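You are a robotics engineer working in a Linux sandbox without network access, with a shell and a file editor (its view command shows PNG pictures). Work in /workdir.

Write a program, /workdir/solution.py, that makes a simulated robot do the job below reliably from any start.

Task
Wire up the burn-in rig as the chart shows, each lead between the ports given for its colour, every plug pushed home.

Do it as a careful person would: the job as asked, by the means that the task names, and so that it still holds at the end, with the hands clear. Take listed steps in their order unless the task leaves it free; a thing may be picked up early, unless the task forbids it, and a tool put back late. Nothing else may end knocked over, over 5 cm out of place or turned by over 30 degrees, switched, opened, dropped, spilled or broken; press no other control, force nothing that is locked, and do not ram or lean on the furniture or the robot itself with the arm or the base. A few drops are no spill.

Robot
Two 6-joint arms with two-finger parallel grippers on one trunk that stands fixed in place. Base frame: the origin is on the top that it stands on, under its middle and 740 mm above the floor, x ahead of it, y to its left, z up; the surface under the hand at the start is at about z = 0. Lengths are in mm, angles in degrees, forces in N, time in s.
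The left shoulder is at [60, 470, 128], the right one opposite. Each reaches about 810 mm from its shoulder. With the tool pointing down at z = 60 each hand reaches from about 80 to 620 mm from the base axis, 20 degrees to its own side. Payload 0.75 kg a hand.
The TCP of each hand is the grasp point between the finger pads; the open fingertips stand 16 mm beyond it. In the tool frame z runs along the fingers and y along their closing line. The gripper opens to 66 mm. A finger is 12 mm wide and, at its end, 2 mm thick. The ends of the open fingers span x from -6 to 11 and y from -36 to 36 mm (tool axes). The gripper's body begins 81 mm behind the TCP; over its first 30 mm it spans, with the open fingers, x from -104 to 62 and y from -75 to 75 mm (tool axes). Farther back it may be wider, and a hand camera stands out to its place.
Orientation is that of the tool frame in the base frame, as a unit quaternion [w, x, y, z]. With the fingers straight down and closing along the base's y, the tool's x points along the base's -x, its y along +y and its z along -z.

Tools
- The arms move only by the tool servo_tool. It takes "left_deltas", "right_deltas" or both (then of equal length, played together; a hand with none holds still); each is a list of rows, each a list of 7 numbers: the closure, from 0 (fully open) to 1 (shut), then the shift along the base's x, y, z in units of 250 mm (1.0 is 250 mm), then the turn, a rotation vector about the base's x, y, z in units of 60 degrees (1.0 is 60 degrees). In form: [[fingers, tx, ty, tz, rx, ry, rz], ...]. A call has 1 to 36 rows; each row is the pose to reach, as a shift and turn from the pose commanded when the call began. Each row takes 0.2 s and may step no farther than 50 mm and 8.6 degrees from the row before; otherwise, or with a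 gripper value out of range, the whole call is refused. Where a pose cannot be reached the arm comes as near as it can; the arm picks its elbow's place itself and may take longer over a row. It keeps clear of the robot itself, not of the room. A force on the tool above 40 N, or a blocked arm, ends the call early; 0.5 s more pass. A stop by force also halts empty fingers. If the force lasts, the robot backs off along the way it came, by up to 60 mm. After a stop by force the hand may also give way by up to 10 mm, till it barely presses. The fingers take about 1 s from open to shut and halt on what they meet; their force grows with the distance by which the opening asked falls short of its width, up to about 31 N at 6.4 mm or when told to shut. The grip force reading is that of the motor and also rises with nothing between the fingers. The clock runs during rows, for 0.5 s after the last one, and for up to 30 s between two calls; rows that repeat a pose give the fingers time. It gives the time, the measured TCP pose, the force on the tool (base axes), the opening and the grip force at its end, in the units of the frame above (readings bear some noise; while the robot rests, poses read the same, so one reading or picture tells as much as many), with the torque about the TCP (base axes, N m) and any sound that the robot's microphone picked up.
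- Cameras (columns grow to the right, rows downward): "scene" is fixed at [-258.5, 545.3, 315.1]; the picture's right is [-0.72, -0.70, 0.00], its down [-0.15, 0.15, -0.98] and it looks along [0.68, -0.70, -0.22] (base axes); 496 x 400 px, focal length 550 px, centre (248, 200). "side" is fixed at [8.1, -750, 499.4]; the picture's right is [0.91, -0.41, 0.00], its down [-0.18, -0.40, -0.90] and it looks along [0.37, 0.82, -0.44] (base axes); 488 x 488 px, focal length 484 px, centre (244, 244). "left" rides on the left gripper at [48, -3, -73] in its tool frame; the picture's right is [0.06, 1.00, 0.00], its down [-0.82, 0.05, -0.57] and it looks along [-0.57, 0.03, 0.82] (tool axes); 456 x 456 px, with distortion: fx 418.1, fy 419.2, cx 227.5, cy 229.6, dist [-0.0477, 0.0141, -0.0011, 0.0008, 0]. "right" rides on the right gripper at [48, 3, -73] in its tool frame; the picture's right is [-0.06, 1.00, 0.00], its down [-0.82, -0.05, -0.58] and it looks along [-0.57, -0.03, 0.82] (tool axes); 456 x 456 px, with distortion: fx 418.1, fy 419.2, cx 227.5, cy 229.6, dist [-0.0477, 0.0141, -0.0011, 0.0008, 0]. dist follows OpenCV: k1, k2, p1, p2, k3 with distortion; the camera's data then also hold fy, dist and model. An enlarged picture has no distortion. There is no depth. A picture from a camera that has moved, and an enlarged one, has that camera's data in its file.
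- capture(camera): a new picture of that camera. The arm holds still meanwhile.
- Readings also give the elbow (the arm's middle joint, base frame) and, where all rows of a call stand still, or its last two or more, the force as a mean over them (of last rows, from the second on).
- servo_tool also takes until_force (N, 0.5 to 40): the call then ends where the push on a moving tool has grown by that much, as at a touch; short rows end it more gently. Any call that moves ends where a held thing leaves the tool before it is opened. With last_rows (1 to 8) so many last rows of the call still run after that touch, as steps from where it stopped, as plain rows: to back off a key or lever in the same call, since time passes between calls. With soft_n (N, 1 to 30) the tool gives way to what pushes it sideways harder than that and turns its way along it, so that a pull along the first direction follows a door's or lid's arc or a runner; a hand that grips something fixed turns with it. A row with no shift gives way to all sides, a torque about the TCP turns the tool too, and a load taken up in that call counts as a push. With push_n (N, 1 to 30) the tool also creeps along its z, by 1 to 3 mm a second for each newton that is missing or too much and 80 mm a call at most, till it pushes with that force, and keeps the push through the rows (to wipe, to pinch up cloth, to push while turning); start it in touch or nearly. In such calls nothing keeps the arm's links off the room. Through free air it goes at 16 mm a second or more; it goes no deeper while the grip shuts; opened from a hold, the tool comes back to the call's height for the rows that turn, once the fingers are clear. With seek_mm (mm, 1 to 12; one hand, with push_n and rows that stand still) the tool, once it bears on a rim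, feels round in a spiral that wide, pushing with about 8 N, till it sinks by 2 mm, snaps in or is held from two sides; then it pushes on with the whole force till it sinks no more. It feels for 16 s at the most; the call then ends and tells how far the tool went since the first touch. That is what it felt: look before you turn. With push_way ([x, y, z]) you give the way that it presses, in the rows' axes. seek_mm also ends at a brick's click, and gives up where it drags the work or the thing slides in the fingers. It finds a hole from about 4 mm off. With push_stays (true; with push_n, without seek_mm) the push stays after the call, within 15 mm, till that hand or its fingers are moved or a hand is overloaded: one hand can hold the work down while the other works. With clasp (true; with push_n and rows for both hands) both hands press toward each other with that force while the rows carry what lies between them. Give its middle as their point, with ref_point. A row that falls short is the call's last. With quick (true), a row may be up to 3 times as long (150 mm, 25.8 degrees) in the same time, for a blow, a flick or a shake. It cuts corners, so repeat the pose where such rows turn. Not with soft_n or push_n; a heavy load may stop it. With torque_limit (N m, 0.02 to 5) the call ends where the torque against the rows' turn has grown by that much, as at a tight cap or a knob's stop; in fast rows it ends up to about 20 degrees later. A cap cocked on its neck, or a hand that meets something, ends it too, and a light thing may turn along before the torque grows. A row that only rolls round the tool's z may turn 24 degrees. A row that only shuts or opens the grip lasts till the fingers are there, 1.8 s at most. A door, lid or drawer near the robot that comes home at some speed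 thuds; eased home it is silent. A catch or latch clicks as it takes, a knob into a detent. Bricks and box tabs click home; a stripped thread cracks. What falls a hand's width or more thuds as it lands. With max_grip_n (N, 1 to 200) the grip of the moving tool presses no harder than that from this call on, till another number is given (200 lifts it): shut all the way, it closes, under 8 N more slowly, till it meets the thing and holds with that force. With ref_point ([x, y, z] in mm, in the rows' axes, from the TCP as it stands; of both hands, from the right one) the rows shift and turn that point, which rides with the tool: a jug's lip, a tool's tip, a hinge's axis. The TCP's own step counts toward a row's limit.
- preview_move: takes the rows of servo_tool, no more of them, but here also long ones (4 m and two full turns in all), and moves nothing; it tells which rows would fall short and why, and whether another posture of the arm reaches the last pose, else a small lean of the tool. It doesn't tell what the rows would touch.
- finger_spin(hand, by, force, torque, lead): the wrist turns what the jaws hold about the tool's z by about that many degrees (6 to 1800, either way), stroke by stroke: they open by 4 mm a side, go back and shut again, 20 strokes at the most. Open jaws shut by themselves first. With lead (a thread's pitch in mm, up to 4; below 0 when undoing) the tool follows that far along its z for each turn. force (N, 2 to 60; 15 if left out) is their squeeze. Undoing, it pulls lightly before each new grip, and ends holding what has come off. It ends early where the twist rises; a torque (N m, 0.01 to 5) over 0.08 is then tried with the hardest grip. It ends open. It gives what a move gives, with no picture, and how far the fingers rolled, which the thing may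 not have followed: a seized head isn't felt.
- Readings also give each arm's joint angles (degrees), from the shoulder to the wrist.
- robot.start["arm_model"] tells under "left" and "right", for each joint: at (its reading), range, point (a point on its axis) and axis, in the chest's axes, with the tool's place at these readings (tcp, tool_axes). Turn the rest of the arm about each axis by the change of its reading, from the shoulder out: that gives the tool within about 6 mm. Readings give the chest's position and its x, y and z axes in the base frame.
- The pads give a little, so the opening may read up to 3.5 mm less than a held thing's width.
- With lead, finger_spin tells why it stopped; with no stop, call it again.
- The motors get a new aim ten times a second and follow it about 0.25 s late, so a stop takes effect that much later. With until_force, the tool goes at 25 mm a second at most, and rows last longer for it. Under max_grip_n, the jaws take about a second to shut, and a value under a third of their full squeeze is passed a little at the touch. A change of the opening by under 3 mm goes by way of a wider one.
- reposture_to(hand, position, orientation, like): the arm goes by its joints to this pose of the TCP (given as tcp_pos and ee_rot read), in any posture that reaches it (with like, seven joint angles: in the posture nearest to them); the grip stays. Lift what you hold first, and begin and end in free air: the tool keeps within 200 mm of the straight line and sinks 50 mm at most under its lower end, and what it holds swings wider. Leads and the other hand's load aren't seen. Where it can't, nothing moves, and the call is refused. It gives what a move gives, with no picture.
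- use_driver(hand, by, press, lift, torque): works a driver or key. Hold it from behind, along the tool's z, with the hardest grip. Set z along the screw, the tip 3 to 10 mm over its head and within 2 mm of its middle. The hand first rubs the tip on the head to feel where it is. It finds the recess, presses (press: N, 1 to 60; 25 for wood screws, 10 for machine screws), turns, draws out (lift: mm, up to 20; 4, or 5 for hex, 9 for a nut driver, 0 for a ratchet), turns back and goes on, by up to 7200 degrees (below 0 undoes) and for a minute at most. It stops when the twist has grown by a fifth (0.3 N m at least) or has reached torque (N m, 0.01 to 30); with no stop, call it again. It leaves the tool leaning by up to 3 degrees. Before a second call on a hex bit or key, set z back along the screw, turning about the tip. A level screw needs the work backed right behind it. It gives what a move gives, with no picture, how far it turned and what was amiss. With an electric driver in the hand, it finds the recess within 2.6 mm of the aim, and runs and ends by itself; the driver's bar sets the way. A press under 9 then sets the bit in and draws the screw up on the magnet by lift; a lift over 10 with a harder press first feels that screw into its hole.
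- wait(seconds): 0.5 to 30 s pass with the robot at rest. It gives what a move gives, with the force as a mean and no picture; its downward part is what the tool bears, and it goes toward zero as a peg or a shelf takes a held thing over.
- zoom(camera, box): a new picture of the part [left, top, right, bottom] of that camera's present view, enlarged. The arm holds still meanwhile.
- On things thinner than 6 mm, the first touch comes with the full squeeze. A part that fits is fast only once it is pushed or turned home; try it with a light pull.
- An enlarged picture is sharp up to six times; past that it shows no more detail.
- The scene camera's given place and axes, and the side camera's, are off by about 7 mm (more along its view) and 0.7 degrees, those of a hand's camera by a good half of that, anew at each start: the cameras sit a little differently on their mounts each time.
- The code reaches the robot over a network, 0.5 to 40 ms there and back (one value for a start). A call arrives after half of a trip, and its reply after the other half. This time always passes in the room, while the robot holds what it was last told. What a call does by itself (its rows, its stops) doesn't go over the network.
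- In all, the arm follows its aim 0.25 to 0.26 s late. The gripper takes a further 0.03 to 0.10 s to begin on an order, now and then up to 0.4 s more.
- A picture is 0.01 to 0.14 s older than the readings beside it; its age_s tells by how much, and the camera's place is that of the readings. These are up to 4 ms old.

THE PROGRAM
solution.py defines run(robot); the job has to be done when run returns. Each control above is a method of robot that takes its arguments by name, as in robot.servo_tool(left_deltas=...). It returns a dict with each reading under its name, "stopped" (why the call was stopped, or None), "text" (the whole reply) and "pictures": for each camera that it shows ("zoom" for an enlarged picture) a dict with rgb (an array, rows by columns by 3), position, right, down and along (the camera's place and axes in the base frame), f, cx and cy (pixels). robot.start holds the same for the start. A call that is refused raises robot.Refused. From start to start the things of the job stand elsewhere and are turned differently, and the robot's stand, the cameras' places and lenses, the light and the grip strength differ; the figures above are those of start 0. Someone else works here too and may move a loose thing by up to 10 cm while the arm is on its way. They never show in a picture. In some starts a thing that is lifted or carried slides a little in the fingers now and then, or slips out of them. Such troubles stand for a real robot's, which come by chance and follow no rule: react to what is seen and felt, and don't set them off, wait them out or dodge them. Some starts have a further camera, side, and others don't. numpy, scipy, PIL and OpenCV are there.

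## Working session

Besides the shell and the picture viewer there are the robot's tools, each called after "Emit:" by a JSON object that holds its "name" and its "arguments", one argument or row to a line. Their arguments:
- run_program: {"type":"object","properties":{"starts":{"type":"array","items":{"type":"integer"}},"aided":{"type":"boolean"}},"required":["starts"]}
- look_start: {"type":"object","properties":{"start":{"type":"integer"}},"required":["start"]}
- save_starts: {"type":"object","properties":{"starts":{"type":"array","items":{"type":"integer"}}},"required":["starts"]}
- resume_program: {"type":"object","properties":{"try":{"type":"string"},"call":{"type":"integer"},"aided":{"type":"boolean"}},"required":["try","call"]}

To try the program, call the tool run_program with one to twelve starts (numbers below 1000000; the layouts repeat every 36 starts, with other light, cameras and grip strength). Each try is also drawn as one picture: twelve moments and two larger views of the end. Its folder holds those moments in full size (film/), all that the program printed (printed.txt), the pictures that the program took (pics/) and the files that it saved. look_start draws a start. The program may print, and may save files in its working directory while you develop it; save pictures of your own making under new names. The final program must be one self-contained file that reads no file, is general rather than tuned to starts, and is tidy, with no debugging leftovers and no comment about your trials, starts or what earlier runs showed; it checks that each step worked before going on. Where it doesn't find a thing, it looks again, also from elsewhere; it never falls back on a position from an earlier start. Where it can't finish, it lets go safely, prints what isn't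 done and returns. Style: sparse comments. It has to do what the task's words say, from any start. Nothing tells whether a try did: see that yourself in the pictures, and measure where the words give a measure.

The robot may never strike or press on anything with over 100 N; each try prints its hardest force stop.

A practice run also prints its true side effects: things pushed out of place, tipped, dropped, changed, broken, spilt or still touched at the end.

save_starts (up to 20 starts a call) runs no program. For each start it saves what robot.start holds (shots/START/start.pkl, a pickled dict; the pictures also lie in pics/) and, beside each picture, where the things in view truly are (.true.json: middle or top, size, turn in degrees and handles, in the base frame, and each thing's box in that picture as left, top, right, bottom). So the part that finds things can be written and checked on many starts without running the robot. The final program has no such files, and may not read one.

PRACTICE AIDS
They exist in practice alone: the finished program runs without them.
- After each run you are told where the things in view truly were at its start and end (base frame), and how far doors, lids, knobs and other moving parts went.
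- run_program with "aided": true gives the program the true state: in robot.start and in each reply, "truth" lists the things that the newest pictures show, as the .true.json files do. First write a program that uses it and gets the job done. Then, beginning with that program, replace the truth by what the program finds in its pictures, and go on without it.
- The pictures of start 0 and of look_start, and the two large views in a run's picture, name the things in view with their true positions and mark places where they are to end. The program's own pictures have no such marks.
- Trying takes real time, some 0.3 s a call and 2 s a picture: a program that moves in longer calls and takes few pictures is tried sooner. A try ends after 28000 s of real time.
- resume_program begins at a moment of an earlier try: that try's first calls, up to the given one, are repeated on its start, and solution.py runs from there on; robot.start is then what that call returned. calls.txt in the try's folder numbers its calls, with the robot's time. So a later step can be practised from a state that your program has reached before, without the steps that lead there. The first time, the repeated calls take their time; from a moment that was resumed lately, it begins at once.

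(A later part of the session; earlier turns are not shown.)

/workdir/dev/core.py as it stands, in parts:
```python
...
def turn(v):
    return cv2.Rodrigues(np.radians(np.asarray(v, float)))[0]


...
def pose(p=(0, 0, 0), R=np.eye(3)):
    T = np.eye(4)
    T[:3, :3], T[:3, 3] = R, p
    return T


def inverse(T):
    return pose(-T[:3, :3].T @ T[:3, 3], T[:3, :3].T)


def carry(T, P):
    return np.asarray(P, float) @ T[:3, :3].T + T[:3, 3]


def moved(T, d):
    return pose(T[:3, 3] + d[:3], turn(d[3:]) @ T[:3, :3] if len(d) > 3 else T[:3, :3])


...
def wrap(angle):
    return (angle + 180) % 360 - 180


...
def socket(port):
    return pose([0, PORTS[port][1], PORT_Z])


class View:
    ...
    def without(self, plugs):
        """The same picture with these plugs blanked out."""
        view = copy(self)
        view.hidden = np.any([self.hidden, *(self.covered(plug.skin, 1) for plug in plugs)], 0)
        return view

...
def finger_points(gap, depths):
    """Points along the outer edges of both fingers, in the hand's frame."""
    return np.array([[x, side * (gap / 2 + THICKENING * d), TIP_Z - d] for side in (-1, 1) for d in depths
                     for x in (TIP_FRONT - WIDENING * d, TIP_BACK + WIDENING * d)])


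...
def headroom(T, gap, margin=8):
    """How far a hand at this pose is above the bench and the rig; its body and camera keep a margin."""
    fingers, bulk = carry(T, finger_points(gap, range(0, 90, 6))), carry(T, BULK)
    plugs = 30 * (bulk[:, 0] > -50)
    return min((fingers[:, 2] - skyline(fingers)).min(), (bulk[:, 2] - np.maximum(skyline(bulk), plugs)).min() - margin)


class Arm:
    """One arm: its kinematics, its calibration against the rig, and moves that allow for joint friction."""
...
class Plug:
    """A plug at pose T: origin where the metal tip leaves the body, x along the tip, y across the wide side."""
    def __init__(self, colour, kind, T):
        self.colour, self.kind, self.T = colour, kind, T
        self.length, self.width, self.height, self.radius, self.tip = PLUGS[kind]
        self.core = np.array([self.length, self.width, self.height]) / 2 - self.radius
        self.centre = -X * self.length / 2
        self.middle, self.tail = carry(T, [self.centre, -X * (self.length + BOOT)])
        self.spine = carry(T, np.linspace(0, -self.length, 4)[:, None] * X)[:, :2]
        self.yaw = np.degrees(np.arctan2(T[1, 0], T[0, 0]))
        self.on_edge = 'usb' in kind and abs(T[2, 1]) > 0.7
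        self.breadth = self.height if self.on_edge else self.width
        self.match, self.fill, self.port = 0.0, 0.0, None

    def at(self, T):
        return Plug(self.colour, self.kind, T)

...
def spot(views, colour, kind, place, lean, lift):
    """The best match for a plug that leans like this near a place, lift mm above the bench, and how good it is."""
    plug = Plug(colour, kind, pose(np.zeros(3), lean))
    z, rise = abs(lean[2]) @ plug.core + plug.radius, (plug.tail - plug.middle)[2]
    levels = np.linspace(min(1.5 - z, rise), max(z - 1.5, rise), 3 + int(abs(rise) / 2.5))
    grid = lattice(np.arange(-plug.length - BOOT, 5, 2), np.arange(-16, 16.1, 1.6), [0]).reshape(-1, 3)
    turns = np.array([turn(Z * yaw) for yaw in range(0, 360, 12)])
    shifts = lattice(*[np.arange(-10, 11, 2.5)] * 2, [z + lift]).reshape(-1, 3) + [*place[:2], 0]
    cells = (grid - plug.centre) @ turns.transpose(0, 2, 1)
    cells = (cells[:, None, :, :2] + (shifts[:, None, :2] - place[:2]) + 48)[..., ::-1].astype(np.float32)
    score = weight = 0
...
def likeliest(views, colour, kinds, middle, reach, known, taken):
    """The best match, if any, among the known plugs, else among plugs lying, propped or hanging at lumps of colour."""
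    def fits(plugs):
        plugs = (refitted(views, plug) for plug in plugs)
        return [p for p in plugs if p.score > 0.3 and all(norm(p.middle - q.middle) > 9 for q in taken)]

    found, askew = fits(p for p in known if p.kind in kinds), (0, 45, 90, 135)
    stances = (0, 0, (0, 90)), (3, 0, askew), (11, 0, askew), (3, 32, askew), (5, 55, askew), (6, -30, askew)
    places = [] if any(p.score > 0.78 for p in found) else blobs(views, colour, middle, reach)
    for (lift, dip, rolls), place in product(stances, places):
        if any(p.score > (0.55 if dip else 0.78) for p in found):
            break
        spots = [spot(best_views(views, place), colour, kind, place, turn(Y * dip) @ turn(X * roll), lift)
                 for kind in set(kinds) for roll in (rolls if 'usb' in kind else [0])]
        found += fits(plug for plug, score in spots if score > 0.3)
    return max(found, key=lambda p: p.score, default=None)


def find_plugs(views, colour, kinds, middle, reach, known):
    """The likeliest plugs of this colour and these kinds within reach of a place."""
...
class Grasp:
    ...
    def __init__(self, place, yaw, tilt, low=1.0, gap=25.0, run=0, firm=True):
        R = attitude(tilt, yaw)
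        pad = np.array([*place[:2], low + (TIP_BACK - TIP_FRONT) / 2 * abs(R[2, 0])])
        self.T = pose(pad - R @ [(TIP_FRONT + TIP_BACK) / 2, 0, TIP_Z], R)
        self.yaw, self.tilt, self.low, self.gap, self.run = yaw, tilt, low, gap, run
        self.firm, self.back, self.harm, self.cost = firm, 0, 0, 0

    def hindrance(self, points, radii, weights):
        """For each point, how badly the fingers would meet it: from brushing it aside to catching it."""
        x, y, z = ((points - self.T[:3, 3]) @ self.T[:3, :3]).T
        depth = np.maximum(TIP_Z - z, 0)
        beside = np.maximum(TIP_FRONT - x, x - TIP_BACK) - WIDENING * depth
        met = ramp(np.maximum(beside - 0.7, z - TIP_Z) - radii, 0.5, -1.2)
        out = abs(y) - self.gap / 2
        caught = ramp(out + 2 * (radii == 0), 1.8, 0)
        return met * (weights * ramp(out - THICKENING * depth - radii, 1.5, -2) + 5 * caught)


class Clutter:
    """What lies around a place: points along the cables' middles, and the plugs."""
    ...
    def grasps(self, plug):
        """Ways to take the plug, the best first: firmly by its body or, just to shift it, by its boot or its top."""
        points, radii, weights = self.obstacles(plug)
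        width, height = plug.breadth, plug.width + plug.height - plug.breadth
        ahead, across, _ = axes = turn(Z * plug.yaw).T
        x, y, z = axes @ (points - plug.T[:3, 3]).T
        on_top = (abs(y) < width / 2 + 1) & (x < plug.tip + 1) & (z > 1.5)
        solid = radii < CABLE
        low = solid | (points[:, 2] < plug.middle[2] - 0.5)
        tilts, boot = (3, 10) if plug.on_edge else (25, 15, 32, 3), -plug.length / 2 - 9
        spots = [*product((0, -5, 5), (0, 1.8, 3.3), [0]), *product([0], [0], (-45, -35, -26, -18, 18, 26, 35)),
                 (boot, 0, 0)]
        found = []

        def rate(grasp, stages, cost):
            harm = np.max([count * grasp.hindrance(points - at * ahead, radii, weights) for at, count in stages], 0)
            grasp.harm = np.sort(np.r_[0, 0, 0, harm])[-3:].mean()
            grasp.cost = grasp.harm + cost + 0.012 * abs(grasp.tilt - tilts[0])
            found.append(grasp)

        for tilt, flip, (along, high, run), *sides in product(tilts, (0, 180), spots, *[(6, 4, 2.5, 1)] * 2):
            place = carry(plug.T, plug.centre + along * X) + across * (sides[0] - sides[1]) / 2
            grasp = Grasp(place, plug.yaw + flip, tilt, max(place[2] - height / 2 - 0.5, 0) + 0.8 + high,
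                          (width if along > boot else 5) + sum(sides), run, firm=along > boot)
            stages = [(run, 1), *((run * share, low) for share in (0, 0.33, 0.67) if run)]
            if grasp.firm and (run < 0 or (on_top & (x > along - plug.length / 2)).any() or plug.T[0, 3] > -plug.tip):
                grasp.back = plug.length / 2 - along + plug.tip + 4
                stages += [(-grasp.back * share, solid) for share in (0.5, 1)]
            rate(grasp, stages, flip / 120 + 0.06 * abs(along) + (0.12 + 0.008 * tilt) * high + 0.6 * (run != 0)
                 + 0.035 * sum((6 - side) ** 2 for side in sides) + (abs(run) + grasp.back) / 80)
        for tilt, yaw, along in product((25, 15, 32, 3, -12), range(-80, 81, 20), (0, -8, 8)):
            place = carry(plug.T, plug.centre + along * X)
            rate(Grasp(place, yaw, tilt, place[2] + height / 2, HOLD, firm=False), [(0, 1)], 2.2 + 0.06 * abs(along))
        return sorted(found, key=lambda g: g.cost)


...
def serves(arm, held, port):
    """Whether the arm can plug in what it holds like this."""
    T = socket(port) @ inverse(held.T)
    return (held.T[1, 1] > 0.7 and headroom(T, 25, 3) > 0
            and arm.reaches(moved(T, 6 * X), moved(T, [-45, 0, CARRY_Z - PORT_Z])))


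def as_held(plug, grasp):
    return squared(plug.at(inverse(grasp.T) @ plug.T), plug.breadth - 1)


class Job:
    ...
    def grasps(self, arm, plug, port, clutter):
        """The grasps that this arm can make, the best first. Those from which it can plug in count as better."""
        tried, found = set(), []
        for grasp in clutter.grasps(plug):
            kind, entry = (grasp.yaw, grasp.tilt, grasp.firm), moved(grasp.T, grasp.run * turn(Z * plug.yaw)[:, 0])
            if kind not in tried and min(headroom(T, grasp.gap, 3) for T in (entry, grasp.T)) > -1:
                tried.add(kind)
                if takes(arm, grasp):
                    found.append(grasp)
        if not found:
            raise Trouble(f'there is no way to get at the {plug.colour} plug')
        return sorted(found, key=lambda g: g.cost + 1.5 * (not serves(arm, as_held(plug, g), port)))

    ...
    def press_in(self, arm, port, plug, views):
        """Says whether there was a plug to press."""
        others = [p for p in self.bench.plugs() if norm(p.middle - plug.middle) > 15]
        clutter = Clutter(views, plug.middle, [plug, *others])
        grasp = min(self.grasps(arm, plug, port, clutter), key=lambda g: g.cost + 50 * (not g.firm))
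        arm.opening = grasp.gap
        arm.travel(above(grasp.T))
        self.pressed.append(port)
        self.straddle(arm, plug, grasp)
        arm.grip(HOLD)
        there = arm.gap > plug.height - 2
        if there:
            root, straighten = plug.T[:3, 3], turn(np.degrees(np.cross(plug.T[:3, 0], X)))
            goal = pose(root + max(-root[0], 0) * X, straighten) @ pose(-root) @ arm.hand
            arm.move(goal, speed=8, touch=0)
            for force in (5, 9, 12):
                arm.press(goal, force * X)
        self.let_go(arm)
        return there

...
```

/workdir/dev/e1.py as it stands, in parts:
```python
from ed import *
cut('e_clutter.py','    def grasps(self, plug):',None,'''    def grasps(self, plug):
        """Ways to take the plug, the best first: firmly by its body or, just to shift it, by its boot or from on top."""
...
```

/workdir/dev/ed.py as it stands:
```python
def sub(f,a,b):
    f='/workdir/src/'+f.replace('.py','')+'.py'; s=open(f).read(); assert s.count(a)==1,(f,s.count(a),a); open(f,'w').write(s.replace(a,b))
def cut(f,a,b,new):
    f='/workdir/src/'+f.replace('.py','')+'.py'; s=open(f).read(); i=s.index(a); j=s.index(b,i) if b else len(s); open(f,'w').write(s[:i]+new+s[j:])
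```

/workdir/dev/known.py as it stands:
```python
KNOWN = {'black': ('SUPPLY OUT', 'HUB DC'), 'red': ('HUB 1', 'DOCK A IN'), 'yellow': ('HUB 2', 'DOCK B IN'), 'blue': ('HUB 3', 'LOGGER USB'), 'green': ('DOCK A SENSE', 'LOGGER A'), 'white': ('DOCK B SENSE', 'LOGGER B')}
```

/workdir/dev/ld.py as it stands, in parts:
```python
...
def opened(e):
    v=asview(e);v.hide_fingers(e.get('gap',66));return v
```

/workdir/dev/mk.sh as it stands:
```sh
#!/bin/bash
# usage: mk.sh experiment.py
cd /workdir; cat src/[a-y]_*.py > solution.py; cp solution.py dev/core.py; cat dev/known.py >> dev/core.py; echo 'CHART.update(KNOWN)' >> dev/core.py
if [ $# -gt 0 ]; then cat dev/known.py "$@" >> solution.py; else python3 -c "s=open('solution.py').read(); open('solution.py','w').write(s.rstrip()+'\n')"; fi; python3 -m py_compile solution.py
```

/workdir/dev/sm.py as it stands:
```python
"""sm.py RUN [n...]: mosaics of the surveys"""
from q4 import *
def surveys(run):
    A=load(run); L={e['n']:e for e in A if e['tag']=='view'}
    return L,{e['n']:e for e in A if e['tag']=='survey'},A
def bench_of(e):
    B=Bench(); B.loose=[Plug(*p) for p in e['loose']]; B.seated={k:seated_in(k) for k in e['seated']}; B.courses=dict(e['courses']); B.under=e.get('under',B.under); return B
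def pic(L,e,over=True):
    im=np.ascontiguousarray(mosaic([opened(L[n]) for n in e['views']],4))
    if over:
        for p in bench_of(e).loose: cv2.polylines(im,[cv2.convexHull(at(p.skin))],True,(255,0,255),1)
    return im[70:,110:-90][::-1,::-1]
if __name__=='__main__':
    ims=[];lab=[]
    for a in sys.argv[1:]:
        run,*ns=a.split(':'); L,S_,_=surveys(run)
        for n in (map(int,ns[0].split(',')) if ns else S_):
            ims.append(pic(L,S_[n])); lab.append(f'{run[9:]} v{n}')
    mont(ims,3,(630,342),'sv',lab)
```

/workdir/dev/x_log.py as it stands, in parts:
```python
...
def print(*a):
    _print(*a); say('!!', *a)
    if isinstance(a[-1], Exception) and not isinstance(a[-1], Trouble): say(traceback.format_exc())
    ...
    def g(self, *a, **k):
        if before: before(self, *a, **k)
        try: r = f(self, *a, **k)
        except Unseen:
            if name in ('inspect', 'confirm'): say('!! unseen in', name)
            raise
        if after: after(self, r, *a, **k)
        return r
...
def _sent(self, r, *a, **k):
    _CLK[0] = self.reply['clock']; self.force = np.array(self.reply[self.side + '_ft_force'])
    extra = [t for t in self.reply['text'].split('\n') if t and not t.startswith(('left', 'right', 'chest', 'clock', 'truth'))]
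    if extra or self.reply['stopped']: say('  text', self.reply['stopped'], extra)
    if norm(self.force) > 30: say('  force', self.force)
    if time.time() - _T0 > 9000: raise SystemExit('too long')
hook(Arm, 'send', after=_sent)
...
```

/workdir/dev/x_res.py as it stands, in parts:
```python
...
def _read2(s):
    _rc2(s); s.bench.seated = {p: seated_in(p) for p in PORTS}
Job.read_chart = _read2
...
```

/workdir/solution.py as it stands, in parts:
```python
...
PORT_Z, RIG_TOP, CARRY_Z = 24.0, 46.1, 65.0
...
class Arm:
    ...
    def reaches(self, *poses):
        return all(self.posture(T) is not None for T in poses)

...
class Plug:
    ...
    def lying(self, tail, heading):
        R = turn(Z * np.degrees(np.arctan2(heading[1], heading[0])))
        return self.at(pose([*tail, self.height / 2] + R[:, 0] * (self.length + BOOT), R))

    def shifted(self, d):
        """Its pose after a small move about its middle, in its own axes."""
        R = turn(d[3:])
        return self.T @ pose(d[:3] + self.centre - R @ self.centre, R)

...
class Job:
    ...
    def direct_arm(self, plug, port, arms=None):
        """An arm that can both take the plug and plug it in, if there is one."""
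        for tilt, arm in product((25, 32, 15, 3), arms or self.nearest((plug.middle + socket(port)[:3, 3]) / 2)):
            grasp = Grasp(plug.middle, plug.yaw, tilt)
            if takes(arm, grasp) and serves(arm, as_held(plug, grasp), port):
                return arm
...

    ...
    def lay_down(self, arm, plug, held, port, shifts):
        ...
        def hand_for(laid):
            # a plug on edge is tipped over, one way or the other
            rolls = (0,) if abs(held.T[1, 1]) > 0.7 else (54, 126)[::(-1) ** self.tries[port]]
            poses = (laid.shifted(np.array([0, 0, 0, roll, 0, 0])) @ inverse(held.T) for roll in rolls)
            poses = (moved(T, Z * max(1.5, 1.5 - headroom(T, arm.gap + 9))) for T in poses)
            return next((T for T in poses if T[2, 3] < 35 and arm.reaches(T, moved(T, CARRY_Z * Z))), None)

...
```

```bash
cd /workdir/dev; python3 - <<'EOF'
from ed import *
sub('d_plug','''        self.on_edge = 'usb' in kind and abs(T[2, 1]) > 0.7
''','''        # the hand cants with a flat plug that is rolled; the higher the plug, the farther it can
        roll, limit = wrap(2 * np.degrees(np.arctan2(*T[2, 1:3]))) / 2, min(6 + 3 * self.middle[2], 45)
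        self.on_edge = 'usb' in kind and abs(roll) > limit + 24
        self.cant = np.clip(roll, -limit, limit) if 'usb' in kind and abs(roll) > 22 and not self.on_edge else 0
''')
sub('d_plug','''    return max(found, key=lambda p: p.score, default=None)
''','''    best = max(found, key=lambda p: p.score, default=None)
    if best and 'usb' in best.kind and best.middle[2] > best.height / 2 + 1.5:
        found += fits(best.at(best.T @ pose(np.zeros(3), turn(X * roll))) for roll in (-35, 35))
    return max(found, key=lambda p: p.score, default=None)
''')
sub('e_clutter','''    def hindrance(self''','''    def cant_with(self, plug):
        """Roll about a plug, and draw back till the lower fingertip clears the bench. Says how far back."""
        T = pose(plug.middle, turn(plug.cant * plug.T[:3, 0])) @ pose(-plug.middle) @ self.T
        back = max(1 - carry(T, finger_points(self.gap, [0]))[:, 2].min(), 0) / -T[2, 2]
        self.T = moved(T, -back * T[:3, 2])
        return back

    def hindrance(self''')
sub('e_clutter','''        tilts, boot = (3, 10) if plug.on_edge else (25, 15, 32, 3), -plug.length / 2 - 9
''','''        tilts = (3, 10) if plug.on_edge else (3, -12, 15) if plug.T[2, 0] < -0.35 else (25, 15, 32, 3)
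        boot = -plug.length / 2 - 9
''')
sub('e_clutter','''            stages = [(run, 1),''','''            if grasp.firm and plug.cant:
                high += grasp.cant_with(plug)
            stages = [(run, 1),''')
sub('g_job','''            root, straighten = plug.T[:3, 3], turn(np.degrees(np.cross(plug.T[:3, 0], X)))
            goal = pose(root + max(-root[0], 0) * X, straighten) @ pose(-root) @ arm.hand
''','''            goal = socket(port) @ inverse(plug.T) @ arm.hand
''')
EOF
sed -i "s/for p in PORTS}/for p in PORTS if p not in _OPEN}/" x_res.py
echo "_OPEN = ['LOGGER USB', 'HUB 3']" > x_open.py
./mk.sh dev/x_log.py dev/x_open.py dev/x_res.py; cd /workdir/dev; cat > w6.py <<'EOF'
from sm import *
def sh(p): return f"{p.middle.round(1)} y{p.yaw:.0f} r{np.degrees(np.arctan2(p.T[2,1],p.T[2,2])):.0f} p{np.degrees(np.arcsin(p.T[2,0])):.0f} s{p.score:.2f} edge {p.on_edge} cant {p.cant:.0f}"
for run,ns in (('033_start380820',(221,234,247,260,273,299)),('032_start295644',(210,223,236))):
    L,S_,A=surveys(run)
    J=Job.__new__(Job); J.arms=[]
    for a in next(e for e in A if e['tag']=='arms')['arms']:
        arm=Arm.__new__(Arm); arm.__dict__.update(a); J.arms.append(arm)
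    for e in A:
        if e['tag']=='clutter' and e['n'] in ns:
            ps=[Plug(*p) for p in e['plugs']]; p=ps.pop(e['target'])
            V=[opened(L[n]).without(ps) for n in e['views']]
            p=find_plugs(V,'blue',['usb-c'],p.middle,100,[p])[0]
            C=Clutter(V,p.middle,[p,*ps]); G=J.grasps(J.arms[1],p,'LOGGER USB',C); g=next(g for g in G if g.firm)
            print(run,e['n'],sh(p),f'| tilt {g.tilt} gap {g.gap} cost {g.cost:.1f} harm {g.harm:.1f} serves',serves(J.arms[1],as_held(p,g),'LOGGER USB'),'mid in hand',carry(inverse(g.T),p.middle).round(1),'room',headroom(g.T,g.gap,3).round(1))
EOF
python3 w6.py; grep -n " 12[67][0-9]\.. s" ../runs/033_start380820/calls.txt | tr '\n' ' '; grep -B3 "v218\] survey" ../runs/033_start380820/say.txt | cut -c1-120
```

```text
033_start380820 221 [-128.2 -211.7    8.1] y-5 r141 p1 s0.95 edge False cant -30 | tilt 3 gap 23 cost 0.7 harm 0.0 serves True mid in hand [ 3.3  1.  14.2] room 1.0
033_start380820 234 [-125.4 -199.4    7.4] y3 r152 p-0 s0.93 edge False cant -28 | tilt 3 gap 23 cost 0.8 harm 0.0 serves True mid in hand [ 3.2  1.  14.7] room 1.0
033_start380820 247 [-124.5 -187.7    8. ] y9 r-31 p-1 s0.94 edge False cant -30 | tilt 25 gap 23 cost 0.8 harm 0.0 serves True mid in hand [ 3.4  1.  16.2] room 1.0
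033_start380820 260 [-145.2 -188.9    7.9] y9 r-38 p0 s0.94 edge False cant -30 | tilt 3 gap 23 cost 0.7 harm 0.0 serves True mid in hand [ 3.3  1.  14.3] room 1.0
033_start380820 273 [-144.9 -177.2    8. ] y19 r-36 p0 s0.90 edge False cant -30 | tilt 25 gap 20 cost 1.3 harm 0.3 serves True mid in hand [ 2.6  2.5 14.7] room 1.0
033_start380820 299 [ -62.5 -138.1    8.8] y-2 r-0 p-18 s0.89 edge False cant 0 | tilt 25 gap 25 cost 0.8 harm 0.8 serves True mid in hand [ 2.6  0.  14.2] room 4.6
032_start295644 210 [-90.  -88.8   8.1] y86 r73 p-1 s0.73 edge True cant 0 | tilt 3 gap 21 cost 0.0 harm 0.0 serves False mid in hand [ 3.1 -0.  10.1] room 1.9
032_start295644 223 [-91.5 -89.8   8.4] y86 r70 p-3 s0.80 edge True cant 0 | tilt 3 gap 21 cost 0.0 harm 0.0 serves False mid in hand [ 3.1  0.  10.1] room 2.2
032_start295644 236 [-119.   -97.2   13.4] y-4 r115 p-33 s0.94 edge False cant -45 | tilt 3 gap 25 cost 0.0 harm 0.0 serves True mid in hand [ 3.2 -0.  12.1] room 2.4
704:704 1260.3 s servo_tool 705:705 1262.0 s servo_tool 706:706 1262.1 s capture 707:707 1264.0 s servo_tool 708:708 1265.1 s servo_tool 709:709 1266.5 s servo_tool 710:710 1267.8 s servo_tool 711:711 1269.2 s servo_tool 712:712 1270.5 s servo_tool 713:713 1271.8 s servo_tool 714:714 1272.8 s servo_tool 715:715 1273.7 s servo_tool 716:716 1275.1 s servo_tool 717:717 1277.5 s servo_tool 718:718 1277.6 s capture 719:719 1279.7 s servo_tool 720:720 1279.8 s capture [1272s v209]   press 14.0 [ 2.8  0.4 -0.5 -0.2  0.8  0.6] [-19.1   0.4  -2.9]
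[1272s v209]   aims 1 [3.8] 
[1272s v209]   SEATED HUB DC 10
[1300s v218] survey blua(-135,-118,54) bluc(-127,-212,-4)
```

Emit:
{"name": "resume_program", "arguments": {
  "try": "033_start380820",
  "call": 716
}}

```text
start 380820: the program ran to its end; ended at 1497 s after 139 calls; force stops 0; side effects: none; picture: runs/034_start380820/film.png
truly, at the start (base frame, mm): black lead middle [301.0, 70.0, 2.0]; black plug middle [421.0, 77.0, 6.0], turned -98.0 degrees; black plug middle [415.0, 31.0, 6.0], turned -98.0 degrees; red lead middle [288.0, -140.0, 2.0]; red plug middle [408.0, -130.0, 5.0], turned -92.0 degrees; red plug middle [405.0, -176.0, 5.0], turned -97.0 degrees; yellow lead middle [315.0, 208.0, 2.0]; yellow plug middle [430.0, 178.0, 5.0], turned -116.0 degrees; yellow plug middle [410.0, 136.0, 5.0], turned -116.0 degrees; blue lead middle [212.0, -241.0, 4.0]; blue plug middle [322.0, -189.0, 5.0], turned -75.0 degrees; blue plug middle [331.0, -232.0, 5.0], turned -77.0 degrees; green lead middle [234.0, -83.0, 3.0]; green plug middle [336.0, -18.0, 5.0], turned -66.0 degrees; green plug middle [354.0, -60.0, 5.0], turned -70.0 degrees; white lead middle [225.0, -239.0, 4.0]
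truly, at the end (base frame, mm): black lead middle [343.0, 143.0, 12.0]; black plug middle [461.0, 170.0, 24.0], turned -90.0 degrees; black plug middle [460.0, 111.0, 25.0], turned -90.0 degrees; red lead middle [359.0, 32.0, 13.0]; red plug middle [459.0, 69.0, 24.0], turned -90.0 degrees; red plug middle [460.0, -67.0, 24.0], turned -90.0 degrees; yellow lead middle [352.0, -65.0, 11.0]; yellow plug middle [459.0, 27.0, 24.0], turned -90.0 degrees; yellow plug middle [460.0, -159.0, 24.0], turned -91.0 degrees; blue lead middle [373.0, -164.0, 14.0]; blue plug middle [460.0, -15.0, 24.0], turned -90.0 degrees; blue plug middle [460.0, -254.0, 24.0], turned -90.0 degrees; green lead middle [357.0, -185.0, 11.0]; green plug middle [463.0, -109.0, 24.0], turned -90.0 degrees; green plug middle [463.0, -296.0, 24.0], turned -90.0 degrees; white lead middle [354.0, -243.0, 12.0]
['stopped', 'text', 'clock', 'left_tcp_pos', 'left_ee_rot', 'left_ft_force', 'left_ft_torque', 'left_finger_gap', 'left_grip_force', 'left_joint angles', 'left_elbow', 'right_tcp_pos', 'right_ee_rot', 'right_ft_force', 'right_ft_torque', 'right_finger_gap', 'right_grip_force', 'right_joint angles', 'right_elbow', "left joints allow a turn about the tool's z of", 'chest position', 'chest axes', 'pictures', 'arm_model']
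```

```bash
cd /workdir; grep -v chart runs/034_start380820/say.txt | cut -c1-140; grep -n " 12[23][0-9]\.. s" runs/032_start295644/calls.txt | tr '\n' ' '; echo "_OPEN = ['LOGGER USB']" > dev/x_open.py; dev/mk.sh dev/x_log.py dev/x_open.py dev/x_res.py
```

```text
[1316s v13] begin [-466.1   82.3   -4.2]
[1329s v16] CHART ok
[1355s v25] survey blua(-135,-118,55) bluc(-128,-212,-5)
[1355s v25]   under blu<whi:-2/2 whi<blu:-1/1
[1355s v25] PLAN bluc(-128,-212,-5) LOGGER USB  outlook 0.7 real 1485
[1370s v28]   seen right blue usb-c [-128.1, -211.8, 7.9] y-5 r143 p0 m0.98 f1.00
[1377s v29]   pick tilt 3 yaw -5 low 5.5 gap 23.0 run 0 back 0 cost 0.7 harm 0.0
[1380s v29]   down [-125.  -205.8   21. ] [-0.1 -0.8  0.5  0.   0.1  0.3] [0.4 3.6 8.1]
[1381s v29]   grip 11.5 12.5 8.2 low 6.7
[1382s v29]   grip 2.2 12.1 30.2 low 6.7
[1387s v30]   in hand [-0.3  0.1 -1.8 -0.   5.4 -0.2]  
[1396s v30]   press 3.0 [-4.7  0.3  0.6  0.1  0.6  0.1] [-10.6  -1.5   0.1]
[1398s v30]   text None ['heard: snap']
[1398s v30]   press 6.0 [-1.4 -0.   0.6  0.2  0.4 -0.1] [-9.7  0.4 -1.2]
[1399s v30]   press 9.0 [-0.4 -0.2  0.7  0.2  0.7 -0.2] [-20.3  -2.3   1.9]
[1399s v30]   aims 4 [2.2 3.  3.9 4.4] 
[1399s v30]   SEATED LOGGER USB 11
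[1402s v30] PLAN blua(-147,-113,82,m0.00) HUB 3  outlook 0.9 real 1577
[1411s v33]   seen right blue usb-a [-130.5, -116.3, 4.8] y45 r1 p-1 m0.98 f1.00
[1418s v34]   pick tilt 25 yaw 45 low 0.8 gap 27.0 run 0 back 0 cost 0.1 harm 0.0
[1423s v34]   down [-133.8 -118.2   19. ] [ 0.3 -0.1 -1.  -0.3  0.1  0.2] [-1.3 -2.2  1.2]
[1425s v34]   grip 15.5 16.4 8.9 low -0.1
[1425s v34]   grip 2.2 16.0 30.2 low 0.3
[1432s v35]   in hand [ 1.9 -0.1  0.8 -0.1 -0.7  0.2]  
[1438s v35]   press 3.0 [-5.4  0.3  0.2 -0.   0.6 -0.1] [-9.3 -6.2  1. ]
[1439s v35]   press 6.0 [-1.8  0.   0.3  0.1  0.6 -0.2] [-9.8 -4.2  0. ]
[1440s v35]   text None ['heard: snap']
[1440s v35]   press 9.0 [-0.  -0.6  0.2  0.5  0.9 -0.2] [-18.1  -4.9   1.3]
[1442s v35]   press 11.0 [ 0.  -0.5  0.3  0.6  1.  -0.5] [-21.9  -4.3   1.7]
[1442s v35]   aims 2 [5.1 5.2] 
[1442s v35]   SEATED HUB 3 12
[1445s v35] check 12
[1494s v49] checked True
[1497s v49] END real 1754
759:759 1220.1 s servo_tool 760:760 1225.4 s servo_tool 761:761 1226.5 s servo_tool 762:762 1227.7 s servo_tool 763:763 1228.6 s servo_tool 764:764 1229.5 s servo_tool 765:765 1230.9 s servo_tool 766:766 1234.3 s servo_tool 767:767 1234.3 s capture 768:768 1236.4 s servo_tool 769:769 1236.4 s capture 770:770 1239.9 s servo_tool 771:771 1239.9 s capture 
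```

```bash
cd /workdir; sed -i 's/_T0 > 9000/_T0 > 3300/' dev/x_log.py; dev/mk.sh dev/x_log.py dev/x_open.py dev/x_res.py; grep " 12[89][0-9]\.. s" runs/032_start295644/calls.txt | tr '\n' ' '; grep "v237\]" runs/032_start295644/say.txt | cut -c1-100
```

```text
796 1280.9 s servo_tool 797 1281.7 s servo_tool 798 1283.0 s servo_tool 799 1287.2 s servo_tool 800 1288.3 s servo_tool 801 1289.5 s servo_tool 802 1290.4 s servo_tool 803 1291.3 s servo_tool 804 1292.7 s servo_tool 805 1296.5 s servo_tool 806 1296.5 s capture 807 1298.8 s servo_tool 808 1298.8 s capture [1277s v237]   pick tilt 3 yaw -4 low 7.3 gap 21.0 run 0 back 0 cost 0.0 harm 0.0
[1280s v237]   down [-116.4  -97.4   23.8] [-0.1 -0.9 -0.7 -0.2 -0.1 -0.5] [-0.1  0.4  0.8]
[1281s v237]   grip 7.5 8.3 12.7 low 5.9
[1282s v237]   grip 2.2 8.3 13.4 low 5.9
[1290s v237]   LAY bluc(-121,-99,-46,m0.00)
```

Emit:
{"name": "resume_program", "arguments": {
  "try": "032_start295644",
  "call": 804
}}

```text
start 295644: the program ran to its end; ended at 2593 s after 823 calls; force stops 0; side effects: none; picture: runs/035_start295644/film.png
truly, at the start (base frame, mm): black lead middle [301.0, 70.0, 2.0]; black plug middle [421.0, 77.0, 6.0], turned -98.0 degrees; black plug middle [415.0, 31.0, 6.0], turned -98.0 degrees; red lead middle [288.0, -140.0, 2.0]; red plug middle [408.0, -130.0, 5.0], turned -92.0 degrees; red plug middle [405.0, -176.0, 5.0], turned -97.0 degrees; yellow lead middle [315.0, 208.0, 2.0]; yellow plug middle [430.0, 178.0, 5.0], turned -116.0 degrees; yellow plug middle [410.0, 136.0, 5.0], turned -116.0 degrees; blue lead middle [212.0, -241.0, 4.0]; blue plug middle [322.0, -189.0, 5.0], turned -75.0 degrees; blue plug middle [331.0, -232.0, 5.0], turned -77.0 degrees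; green lead middle [234.0, -83.0, 3.0]; green plug middle [336.0, -18.0, 5.0], turned -66.0 degrees; green plug middle [354.0, -60.0, 5.0], turned -70.0 degrees; white lead middle [225.0, -239.0, 4.0]
truly, at the end (base frame, mm): black lead middle [344.0, 145.0, 11.0]; black plug middle [461.0, 170.0, 24.0], turned -90.0 degrees; black plug middle [461.0, 111.0, 24.0], turned -90.0 degrees; red lead middle [348.0, -18.0, 10.0]; red plug middle [459.0, 69.0, 24.0], turned -90.0 degrees; red plug middle [460.0, -67.0, 24.0], turned -90.0 degrees; yellow lead middle [352.0, -66.0, 13.0]; yellow plug middle [460.0, 27.0, 24.0], turned -90.0 degrees; yellow plug middle [460.0, -159.0, 24.0], turned -90.0 degrees; blue lead middle [340.0, -130.0, 23.0]; blue plug middle [459.0, -15.0, 24.0], turned -90.0 degrees; blue plug middle [347.0, -180.0, 13.0], turned 163.0 degrees; green lead middle [358.0, -181.0, 11.0]; green plug middle [463.0, -109.0, 24.0], turned -90.0 degrees; green plug middle [463.0, -296.0, 24.0], turned -90.0 degrees; white lead middle [364.0, -235.0, 19.0]
['stopped', 'text', 'clock', 'left_tcp_pos', 'left_ee_rot', 'left_ft_force', 'left_ft_torque', 'left_finger_gap', 'left_grip_force', 'left_joint angles', 'left_elbow', 'right_tcp_pos', 'right_ee_rot', 'right_ft_force', 'right_ft_torque', 'right_finger_gap', 'right_grip_force', 'right_joint angles', 'right_elbow', "right joints allow a turn about the tool's z of", 'chest position', 'chest axes', 'pictures', 'arm_model']
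Trying again: there is no place to lay the blue plug
Trying again: the fingers closed to 8.8 mm on the blue plug
Trying again: there is no place to lay the blue plug
Trying again: the fingers closed to 8.8 mm on the blue plug
Trying again: there is no place to lay the blue plug
Trying again: there is no place to lay the blue plug
Trying again: the fingers closed to 8.8 mm on the blue plug
Trying again: there is no place to lay the blue plug
Trying again: the fingers closed to 8.8 mm on the blue plug
Trying again: there is no place to lay the blue plug
Trying again: the fingers closed to 8.8 mm on the blue plug
Trying again: there is no place to lay the blue plug
Trying again: there is no place to lay the blue plug
Trying again: the fingers closed to 8.8 mm on the blue plug
Trying again: there is no place to lay the blue plug
Trying again: there is no place to lay the blue plug
Trying again: there is no place to lay the blue plug
Trying again: there is no place to lay the blue plug
Trying again: there is no place to lay the blue plug
Trying again: the fingers closed to 8.8 mm on the blue plug
Trying again: there is no place to lay the blue plug
```

```bash
cd /workdir; grep "seen\|pick\|too long\|missing" runs/035_start295644/say.txt | cut -c1-120 | head -24; grep " grip" runs/035_start295644/say.txt | head -8; grep -h " grip 2.2" runs/02[2-4]*/say.txt runs/03[2-5]*/say.txt | awk '{print $5}' | sort -n | uniq -c | awk '{printf "%s:%s ", $2, $1}'
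```

```text
[1389s v28]   seen right blue usb-c [-122.2, -95.5, 15.3] y-19 r85 p-39 m0.87 f0.99
[1393s v29]   pick tilt 3 yaw -19 low 9.1 gap 21.0 run 0 back 0 cost 0.0 harm 0.0
[1446s v41]   seen right blue usb-c [-124.4, -96.6, 14.8] y-17 r85 p-38 m0.91 f0.99
[1450s v42]   pick tilt 3 yaw -17 low 8.6 gap 21.0 run 0 back 0 cost 0.0 harm 0.0
[1503s v54]   seen right blue usb-c [-124.1, -98.6, 14.4] y-19 r87 p-37 m0.92 f0.99
[1507s v55]   pick tilt 3 yaw -19 low 8.2 gap 21.0 run 0 back 0 cost 0.0 harm 0.0
[1560s v67]   seen right blue usb-c [-125.0, -96.3, 15.1] y-17 r87 p-39 m0.90 f0.99
[1564s v68]   pick tilt 3 yaw -17 low 8.9 gap 21.0 run 0 back 0 cost 0.0 harm 0.0
[1618s v80]   seen right blue usb-c [-124.7, -96.7, 15.2] y-18 r87 p-39 m0.89 f0.99
[1621s v81]   pick tilt 3 yaw -18 low 9.0 gap 21.0 run 0 back 0 cost 0.0 harm 0.0
[1682s v93]   seen right blue usb-c [-124.7, -95.7, 15.8] y-17 r88 p-40 m0.85 f0.99
[1686s v94]   pick tilt 3 yaw -17 low 9.6 gap 21.0 run 0 back 0 cost 0.0 harm 0.0
[1744s v106]   seen right blue usb-c [-125.5, -96.1, 15.5] y-15 r91 p-40 m0.88 f0.99
[1748s v107]   pick tilt 3 yaw -15 low 9.3 gap 21.0 run 0 back 0 cost 0.0 harm 0.0
[1803s v119]   seen right blue usb-c [-124.9, -97.5, 14.7] y-17 r89 p-38 m0.92 f1.00
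[1806s v120]   pick tilt 3 yaw -17 low 8.5 gap 21.0 run 0 back 0 cost 0.0 harm 0.0
[1863s v132]   seen right blue usb-c [-127.3, -96.9, 15.0] y-16 r87 p-38 m0.91 f0.99
[1867s v133]   pick tilt 3 yaw -16 low 8.8 gap 21.0 run 0 back 0 cost 0.0 harm 0.0
[1923s v145]   seen right blue usb-c [-126.2, -97.6, 15.0] y-18 r88 p-39 m0.91 f0.99
[1927s v146]   pick tilt 3 yaw -18 low 8.8 gap 21.0 run 0 back 0 cost 0.0 harm 0.0
[1982s v158]   seen right blue usb-c [-126.0, -97.8, 15.0] y-17 r89 p-39 m0.91 f1.00
[1986s v159]   pick tilt 3 yaw -17 low 8.8 gap 21.0 run 0 back 0 cost 0.0 harm 0.0
[2043s v171]   seen right blue usb-c [-125.4, -97.8, 14.8] y-18 r89 p-39 m0.90 f1.00
[2046s v172]   pick tilt 3 yaw -18 low 8.6 gap 21.0 run 0 back 0 cost 0.0 harm 0.0
[1397s v29]   grip 7.5 8.3 13.5 low 8.9
[1397s v29]   grip 2.2 8.3 13.6 low 8.9
[1453s v42]   grip 7.5 8.8 3.3 low 8.7
[1459s v42]   grip 2.2 8.8 3.2 low 7.8
[1512s v55]   grip 7.5 8.3 13.4 low 6.6
[1513s v55]   grip 2.2 8.3 13.4 low 6.5
[1567s v68]   grip 7.5 8.8 2.6 low 6.1
[1573s v68]   grip 2.2 8.8 3.3 low 5.8
1.2:1 1.3:1 1.6:3 1.8:1 1.9:1 2.0:1 2.1:3 2.2:1 2.3:3 2.6:1 2.7:1 3.0:4 3.1:7 3.2:3 3.5:1 4.5:1 8.3:16 8.8:8 9.6:2 9.8:30 9.9:119 10.0:58 10.1:31 10.2:7 10.7:13 10.8:45 10.9:47 11.0:18 11.1:12 11.2:1 11.7:11 11.8:93 11.9:65 12.0:121 12.1:30 12.2:16 15.5:1 15.6:1 15.7:24 15.8:51 15.9:69 16.0:48 16.1:19 16.2:8 
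```

```bash
cd /workdir/dev; python3 - <<'EOF'
from ed import *
cut('d_plug','        # the hand cants','        self.on_edge','''        self.dip = 30 * (T[2, 0] < -0.35)
        # the hand cants with a flat plug that is rolled; the higher and steeper the plug, the farther it can
        roll = wrap(2 * np.degrees(np.arctan2(*T[2, 1:3]))) / 2
        limit = min(6 + 3 * self.middle[2], 45) + self.dip / 3
''')
sub('e_clutter','if plug.T[2, 0] < -0.35 else','if plug.dip else')
sub('g_job','''            poses = (laid.shifted(np.array([0, 0, 0, roll, 0, 0])) @ inverse(held.T) for roll in rolls)
''','''            poses = (laid.T @ pose(0 * X, turn(Y * plug.dip) @ turn(X * roll)) @ inverse(held.T) for roll in rolls)
''')
EOF
grep -n "^def pose" -A5 ../solution.py; sed -i 's/_T0 > 3300/_T0 > 800/' x_log.py; ./mk.sh dev/x_log.py dev/x_open.py dev/x_res.py; cd /workdir/dev; cat > w7.py <<'EOF'
from sm import *
L,S_,A=surveys('035_start295644')
J=Job.__new__(Job); J.arms=[]
for a in next(e for e in A if e['tag']=='arms')['arms']:
    arm=Arm.__new__(Arm); arm.__dict__.update(a); J.arms.append(arm)
e=next(e for e in A if e['tag']=='clutter')
ps=[Plug(*p) for p in e['plugs']]; p0=ps.pop(e['target'])
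V=[opened(L[n]).without(ps) for n in e['views']]
C=Clutter(V,p0.middle,[p0,*ps])
for r in (0,-8,-18,18,28):
    p=p0.at(p0.T@pose(0*X,turn(X*r))); C.plugs=[p,*ps]
    for arm in J.arms:
        try: g=next(g for g in J.grasps(arm,p,'LOGGER USB',C) if g.firm)
        except (Trouble,StopIteration) as t: print(r,arm.side,'none',repr(t)); continue
        h=as_held(p,g); laid=p.lying(p.tail[:2],X)
        ok=[]
        for roll in (54,126):
            T=laid.T@pose(0*X,turn(Y*p.dip)@turn(X*roll))@inverse(h.T); T=moved(T,Z*max(1.5,1.5-headroom(T,17))); ok.append((int(T[2,3]),arm.reaches(T,moved(T,CARRY_Z*Z))))
        print(r,arm.side,'edge',p.on_edge,'cant',round(float(p.cant)),'tilt',g.tilt,round(g.cost,1),'serves',serves(arm,h,'LOGGER USB'),ok if p.on_edge else '', 'direct',getattr(J.direct_arm(p,'LOGGER USB'),'side',None))
EOF
python3 w7.py
```

```text
91:def pose(p=(0, 0, 0), R=np.eye(3)):
92-    T = np.eye(4)
93-    T[:3, :3], T[:3, 3] = R, p
94-    return T
95-
96-
0 left none Trouble('there is no way to get at the blue plug')
0 right edge True cant 0 tilt 3 0.0 serves False [(21, True), (21, False)] direct None
-8 left none Trouble('there is no way to get at the blue plug')
-8 right none StopIteration()
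-18 left none Trouble('there is no way to get at the blue plug')
-18 right none StopIteration()
18 left edge False cant -55 tilt 15 0.1 serves False  direct None
18 right edge False cant -55 tilt 3 0.3 serves True  direct None
28 left edge False cant -55 tilt 15 0.1 serves False  direct None
28 right edge False cant -55 tilt 3 0.3 serves True  direct None
```

```bash
cd /workdir/dev; python3 - <<'EOF'
from ed import *
sub('g_job','pose(0 * X, turn(Y * plug.dip)','pose(R=turn(Y * plug.dip)')
sub('d_plug','pose(np.zeros(3), lean)','pose(R=lean)')
sub('d_plug','pose(np.zeros(3), turn(X * roll))','pose(R=turn(X * roll))')
sub('e_clutter','''        self.firm, self.back, self.harm, self.cost = firm, 0, 0, 0
''','''        self.firm, self.cant, self.back, self.harm, self.cost = firm, 0, 0, 0, 0
''')
sub('e_clutter','''        self.T = moved(T, -back * T[:3, 2])
''','''        self.T, self.cant = moved(T, -back * T[:3, 2]), plug.cant
''')
sub('e_clutter','''        for tilt, flip, (along, high, run), *sides in product(tilts, (0, 180), spots, *[(6, 4, 2.5, 1)] * 2):
''','''        choices = product(tilts, (0, 180), {plug.cant, 0}, spots, *[(6, 4, 2.5, 1)] * 2)
        for tilt, flip, cant, (along, high, run), *sides in choices:
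''')
sub('e_clutter','''            if grasp.firm and plug.cant:
''','''            if grasp.firm and cant:
''')
sub('e_clutter','''(abs(run) + grasp.back) / 80)''','''(abs(run) + grasp.back) / 80 + (cant != plug.cant))''')
sub('g_job','''            kind, entry = (grasp.yaw, grasp.tilt, grasp.firm), moved(grasp.T, grasp.run * turn(Z * plug.yaw)[:, 0])
''','''            kind = grasp.yaw, grasp.tilt, grasp.cant, grasp.firm
            entry = moved(grasp.T, grasp.run * turn(Z * plug.yaw)[:, 0])
''')
EOF
./mk.sh dev/x_log.py dev/x_open.py dev/x_res.py; cd /workdir/dev; python3 w7.py | grep right; python3 w6.py | cut -c1-170
```

```text
0 right edge True cant 0 tilt 3 0.0 serves False [(21, True), (21, False)] direct None
-8 right edge False cant 55 tilt 3 1.0 serves True  direct None
-18 right edge False cant 55 tilt 3 1.0 serves True  direct None
18 right edge False cant -55 tilt 3 0.3 serves True  direct None
28 right edge False cant -55 tilt 3 0.3 serves True  direct None
033_start380820 221 [-128.2 -211.7    8.1] y-5 r141 p1 s0.95 edge False cant -30 | tilt 3 gap 23 cost 0.7 harm 0.0 serves True mid in hand [ 3.3  1.  14.2] room 1.0
033_start380820 234 [-125.4 -199.4    7.4] y3 r152 p-0 s0.93 edge False cant -28 | tilt 3 gap 23 cost 0.8 harm 0.0 serves True mid in hand [ 3.2  1.  14.7] room 1.0
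033_start380820 247 [-124.5 -187.7    8. ] y9 r-31 p-1 s0.94 edge False cant -30 | tilt 25 gap 23 cost 0.8 harm 0.0 serves True mid in hand [ 3.4  1.  16.2] room 1.0
033_start380820 260 [-145.2 -188.9    7.9] y9 r-38 p0 s0.94 edge False cant -30 | tilt 3 gap 23 cost 0.7 harm 0.0 serves True mid in hand [ 3.3  1.  14.3] room 1.0
033_start380820 273 [-144.9 -177.2    8. ] y19 r-36 p0 s0.90 edge False cant -30 | tilt 25 gap 25 cost 1.0 harm 0.0 serves True mid in hand [ 2.6 -0.  14.2] room 3.8
033_start380820 299 [ -62.5 -138.1    8.8] y-2 r-0 p-18 s0.89 edge False cant 0 | tilt 25 gap 25 cost 0.8 harm 0.8 serves True mid in hand [ 2.6  0.  14.2] room 4.6
032_start295644 210 [-90.  -88.8   8.1] y86 r73 p-1 s0.73 edge True cant 0 | tilt 3 gap 21 cost 0.0 harm 0.0 serves False mid in hand [ 3.1 -0.  10.1] room 1.9
032_start295644 223 [-91.5 -89.8   8.4] y86 r70 p-3 s0.80 edge True cant 0 | tilt 3 gap 21 cost 0.0 harm 0.0 serves False mid in hand [ 3.1  0.  10.1] room 2.2
032_start295644 236 [-119.   -97.2   13.4] y-4 r115 p-33 s0.94 edge False cant -55 | tilt 3 gap 25 cost 0.0 harm 0.0 serves True mid in hand [ 3.2  0.  12.1] room 1.2
```

Emit:
{"name": "resume_program", "arguments": {
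  "try": "032_start295644",
  "call": 804
}}

```text
start 295644: the program ran to its end; ended at 1810 s after 314 calls; force stops 0; side effects: rig blue lead b is still touched; picture: runs/036_start295644/film.png
truly, at the start (base frame, mm): black lead middle [301.0, 70.0, 2.0]; black plug middle [421.0, 77.0, 6.0], turned -98.0 degrees; black plug middle [415.0, 31.0, 6.0], turned -98.0 degrees; red lead middle [288.0, -140.0, 2.0]; red plug middle [408.0, -130.0, 5.0], turned -92.0 degrees; red plug middle [405.0, -176.0, 5.0], turned -97.0 degrees; yellow lead middle [315.0, 208.0, 2.0]; yellow plug middle [430.0, 178.0, 5.0], turned -116.0 degrees; yellow plug middle [410.0, 136.0, 5.0], turned -116.0 degrees; blue lead middle [212.0, -241.0, 4.0]; blue plug middle [322.0, -189.0, 5.0], turned -75.0 degrees; blue plug middle [331.0, -232.0, 5.0], turned -77.0 degrees; green lead middle [234.0, -83.0, 3.0]; green plug middle [336.0, -18.0, 5.0], turned -66.0 degrees; green plug middle [354.0, -60.0, 5.0], turned -70.0 degrees; white lead middle [225.0, -239.0, 4.0]
truly, at the end (base frame, mm): black lead middle [344.0, 145.0, 11.0]; black plug middle [461.0, 170.0, 24.0], turned -90.0 degrees; black plug middle [461.0, 111.0, 24.0], turned -90.0 degrees; red lead middle [348.0, -18.0, 10.0]; red plug middle [459.0, 69.0, 24.0], turned -90.0 degrees; red plug middle [460.0, -67.0, 24.0], turned -90.0 degrees; yellow lead middle [352.0, -66.0, 13.0]; yellow plug middle [460.0, 27.0, 24.0], turned -90.0 degrees; yellow plug middle [460.0, -159.0, 24.0], turned -90.0 degrees; blue lead middle [351.0, -138.0, 20.0]; blue plug middle [459.0, -15.0, 24.0], turned -90.0 degrees; blue plug middle [378.0, -189.0, 10.0], turned -168.0 degrees; green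 lead middle [358.0, -182.0, 10.0]; green plug middle [463.0, -109.0, 24.0], turned -90.0 degrees; green plug middle [463.0, -296.0, 24.0], turned -90.0 degrees; white lead middle [369.0, -236.0, 19.0]
['stopped', 'text', 'clock', 'left_tcp_pos', 'left_ee_rot', 'left_ft_force', 'left_ft_torque', 'left_finger_gap', 'left_grip_force', 'left_joint angles', 'left_elbow', 'right_tcp_pos', 'right_ee_rot', 'right_ft_force', 'right_ft_torque', 'right_finger_gap', 'right_grip_force', 'right_joint angles', 'right_elbow', "right joints allow a turn about the tool's z of", 'chest position', 'chest axes', 'pictures', 'arm_model']
Trying again: the fingers closed to 8.8 mm on the blue plug
```

```bash
cd /workdir; grep "seen\|pick\|too long\|missing\|LAY\|  grip 2.2\|END" runs/036_start295644/say.txt | cut -c1-120
```

```text
[1414s v35]   seen right blue usb-c [-121.3, -95.8, 14.6] y-19 r83 p-39 m0.89 f0.99
[1418s v36]   pick tilt 3 yaw -19 low 8.4 gap 21.0 run 0 back 0 cost 0.0 harm 0.0
[1423s v36]   grip 2.2 8.3 13.5 low 8.4
[1431s v36]   LAY bluc(-98,-92,-44,m0.00)
[1478s v48]   seen right blue usb-c [-111.3, -91.6, 14.4] y-25 r93 p-36 m0.95 f0.97
[1482s v49]   pick tilt 3 yaw -25 low 8.2 gap 21.0 run 0 back 0 cost 0.0 harm 0.0
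[1496s v49]   grip 2.2 8.8 2.7 low 5.7
[1540s v61]   seen right blue usb-c [-111.4, -91.5, 14.0] y-25 r93 p-35 m0.94 f0.97
[1544s v62]   pick tilt 3 yaw -25 low 7.8 gap 21.0 run 0 back 0 cost 0.0 harm 0.0
[1548s v62]   grip 2.2 8.3 13.4 low 6.0
[1556s v62]   LAY bluc(-106,-95,-29,m0.00)
[1602s v74]   seen right blue usb-c [-109.4, -98.9, 13.4] y-33 r78 p-32 m0.89 f0.99
[1609s v75]   pick tilt 3 yaw -33 low 9.2 gap 25.0 run 0 back 0 cost 1.0 harm 0.0
[1613s v75]   grip 2.2 8.3 14.8 low 8.2
[1621s v75]   LAY bluc(-102,-82,-24,m0.00)
[1668s v87]   seen right blue usb-c [-104.7, -89.7, 13.7] y-31 r77 p-33 m0.99 f0.99
[1674s v88]   pick tilt 3 yaw -31 low 9.5 gap 25.0 run 0 back 0 cost 1.0 harm 0.0
[1679s v88]   grip 2.2 8.3 13.9 low 7.6
[1686s v88]   LAY bluc(-96,-98,-9,m0.00)
[1733s v100]   seen right blue usb-c [-100.1, -95.9, 11.7] y-30 r87 p-25 m0.99 f0.99
[1737s v101]   pick tilt 3 yaw -30 low 5.5 gap 21.0 run 0 back 0 cost 0.0 harm 0.0
[1746s v101]   grip 2.2 8.6 3.4 low 3.3
[1754s v101]   LAY bluc(-93,-102,-5,m0.00)
[1800s v113]   seen right blue usb-c [-94.3, -103.1, 11.4] y-18 r55 p-16 m0.96 f1.00
[1806s v114]   pick tilt 25 yaw -18 low 7.2 gap 25.0 run 0 back 0 cost 1.0 harm 0.0
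[1810s v114] !! too long
[1810s v114] END real 800
```

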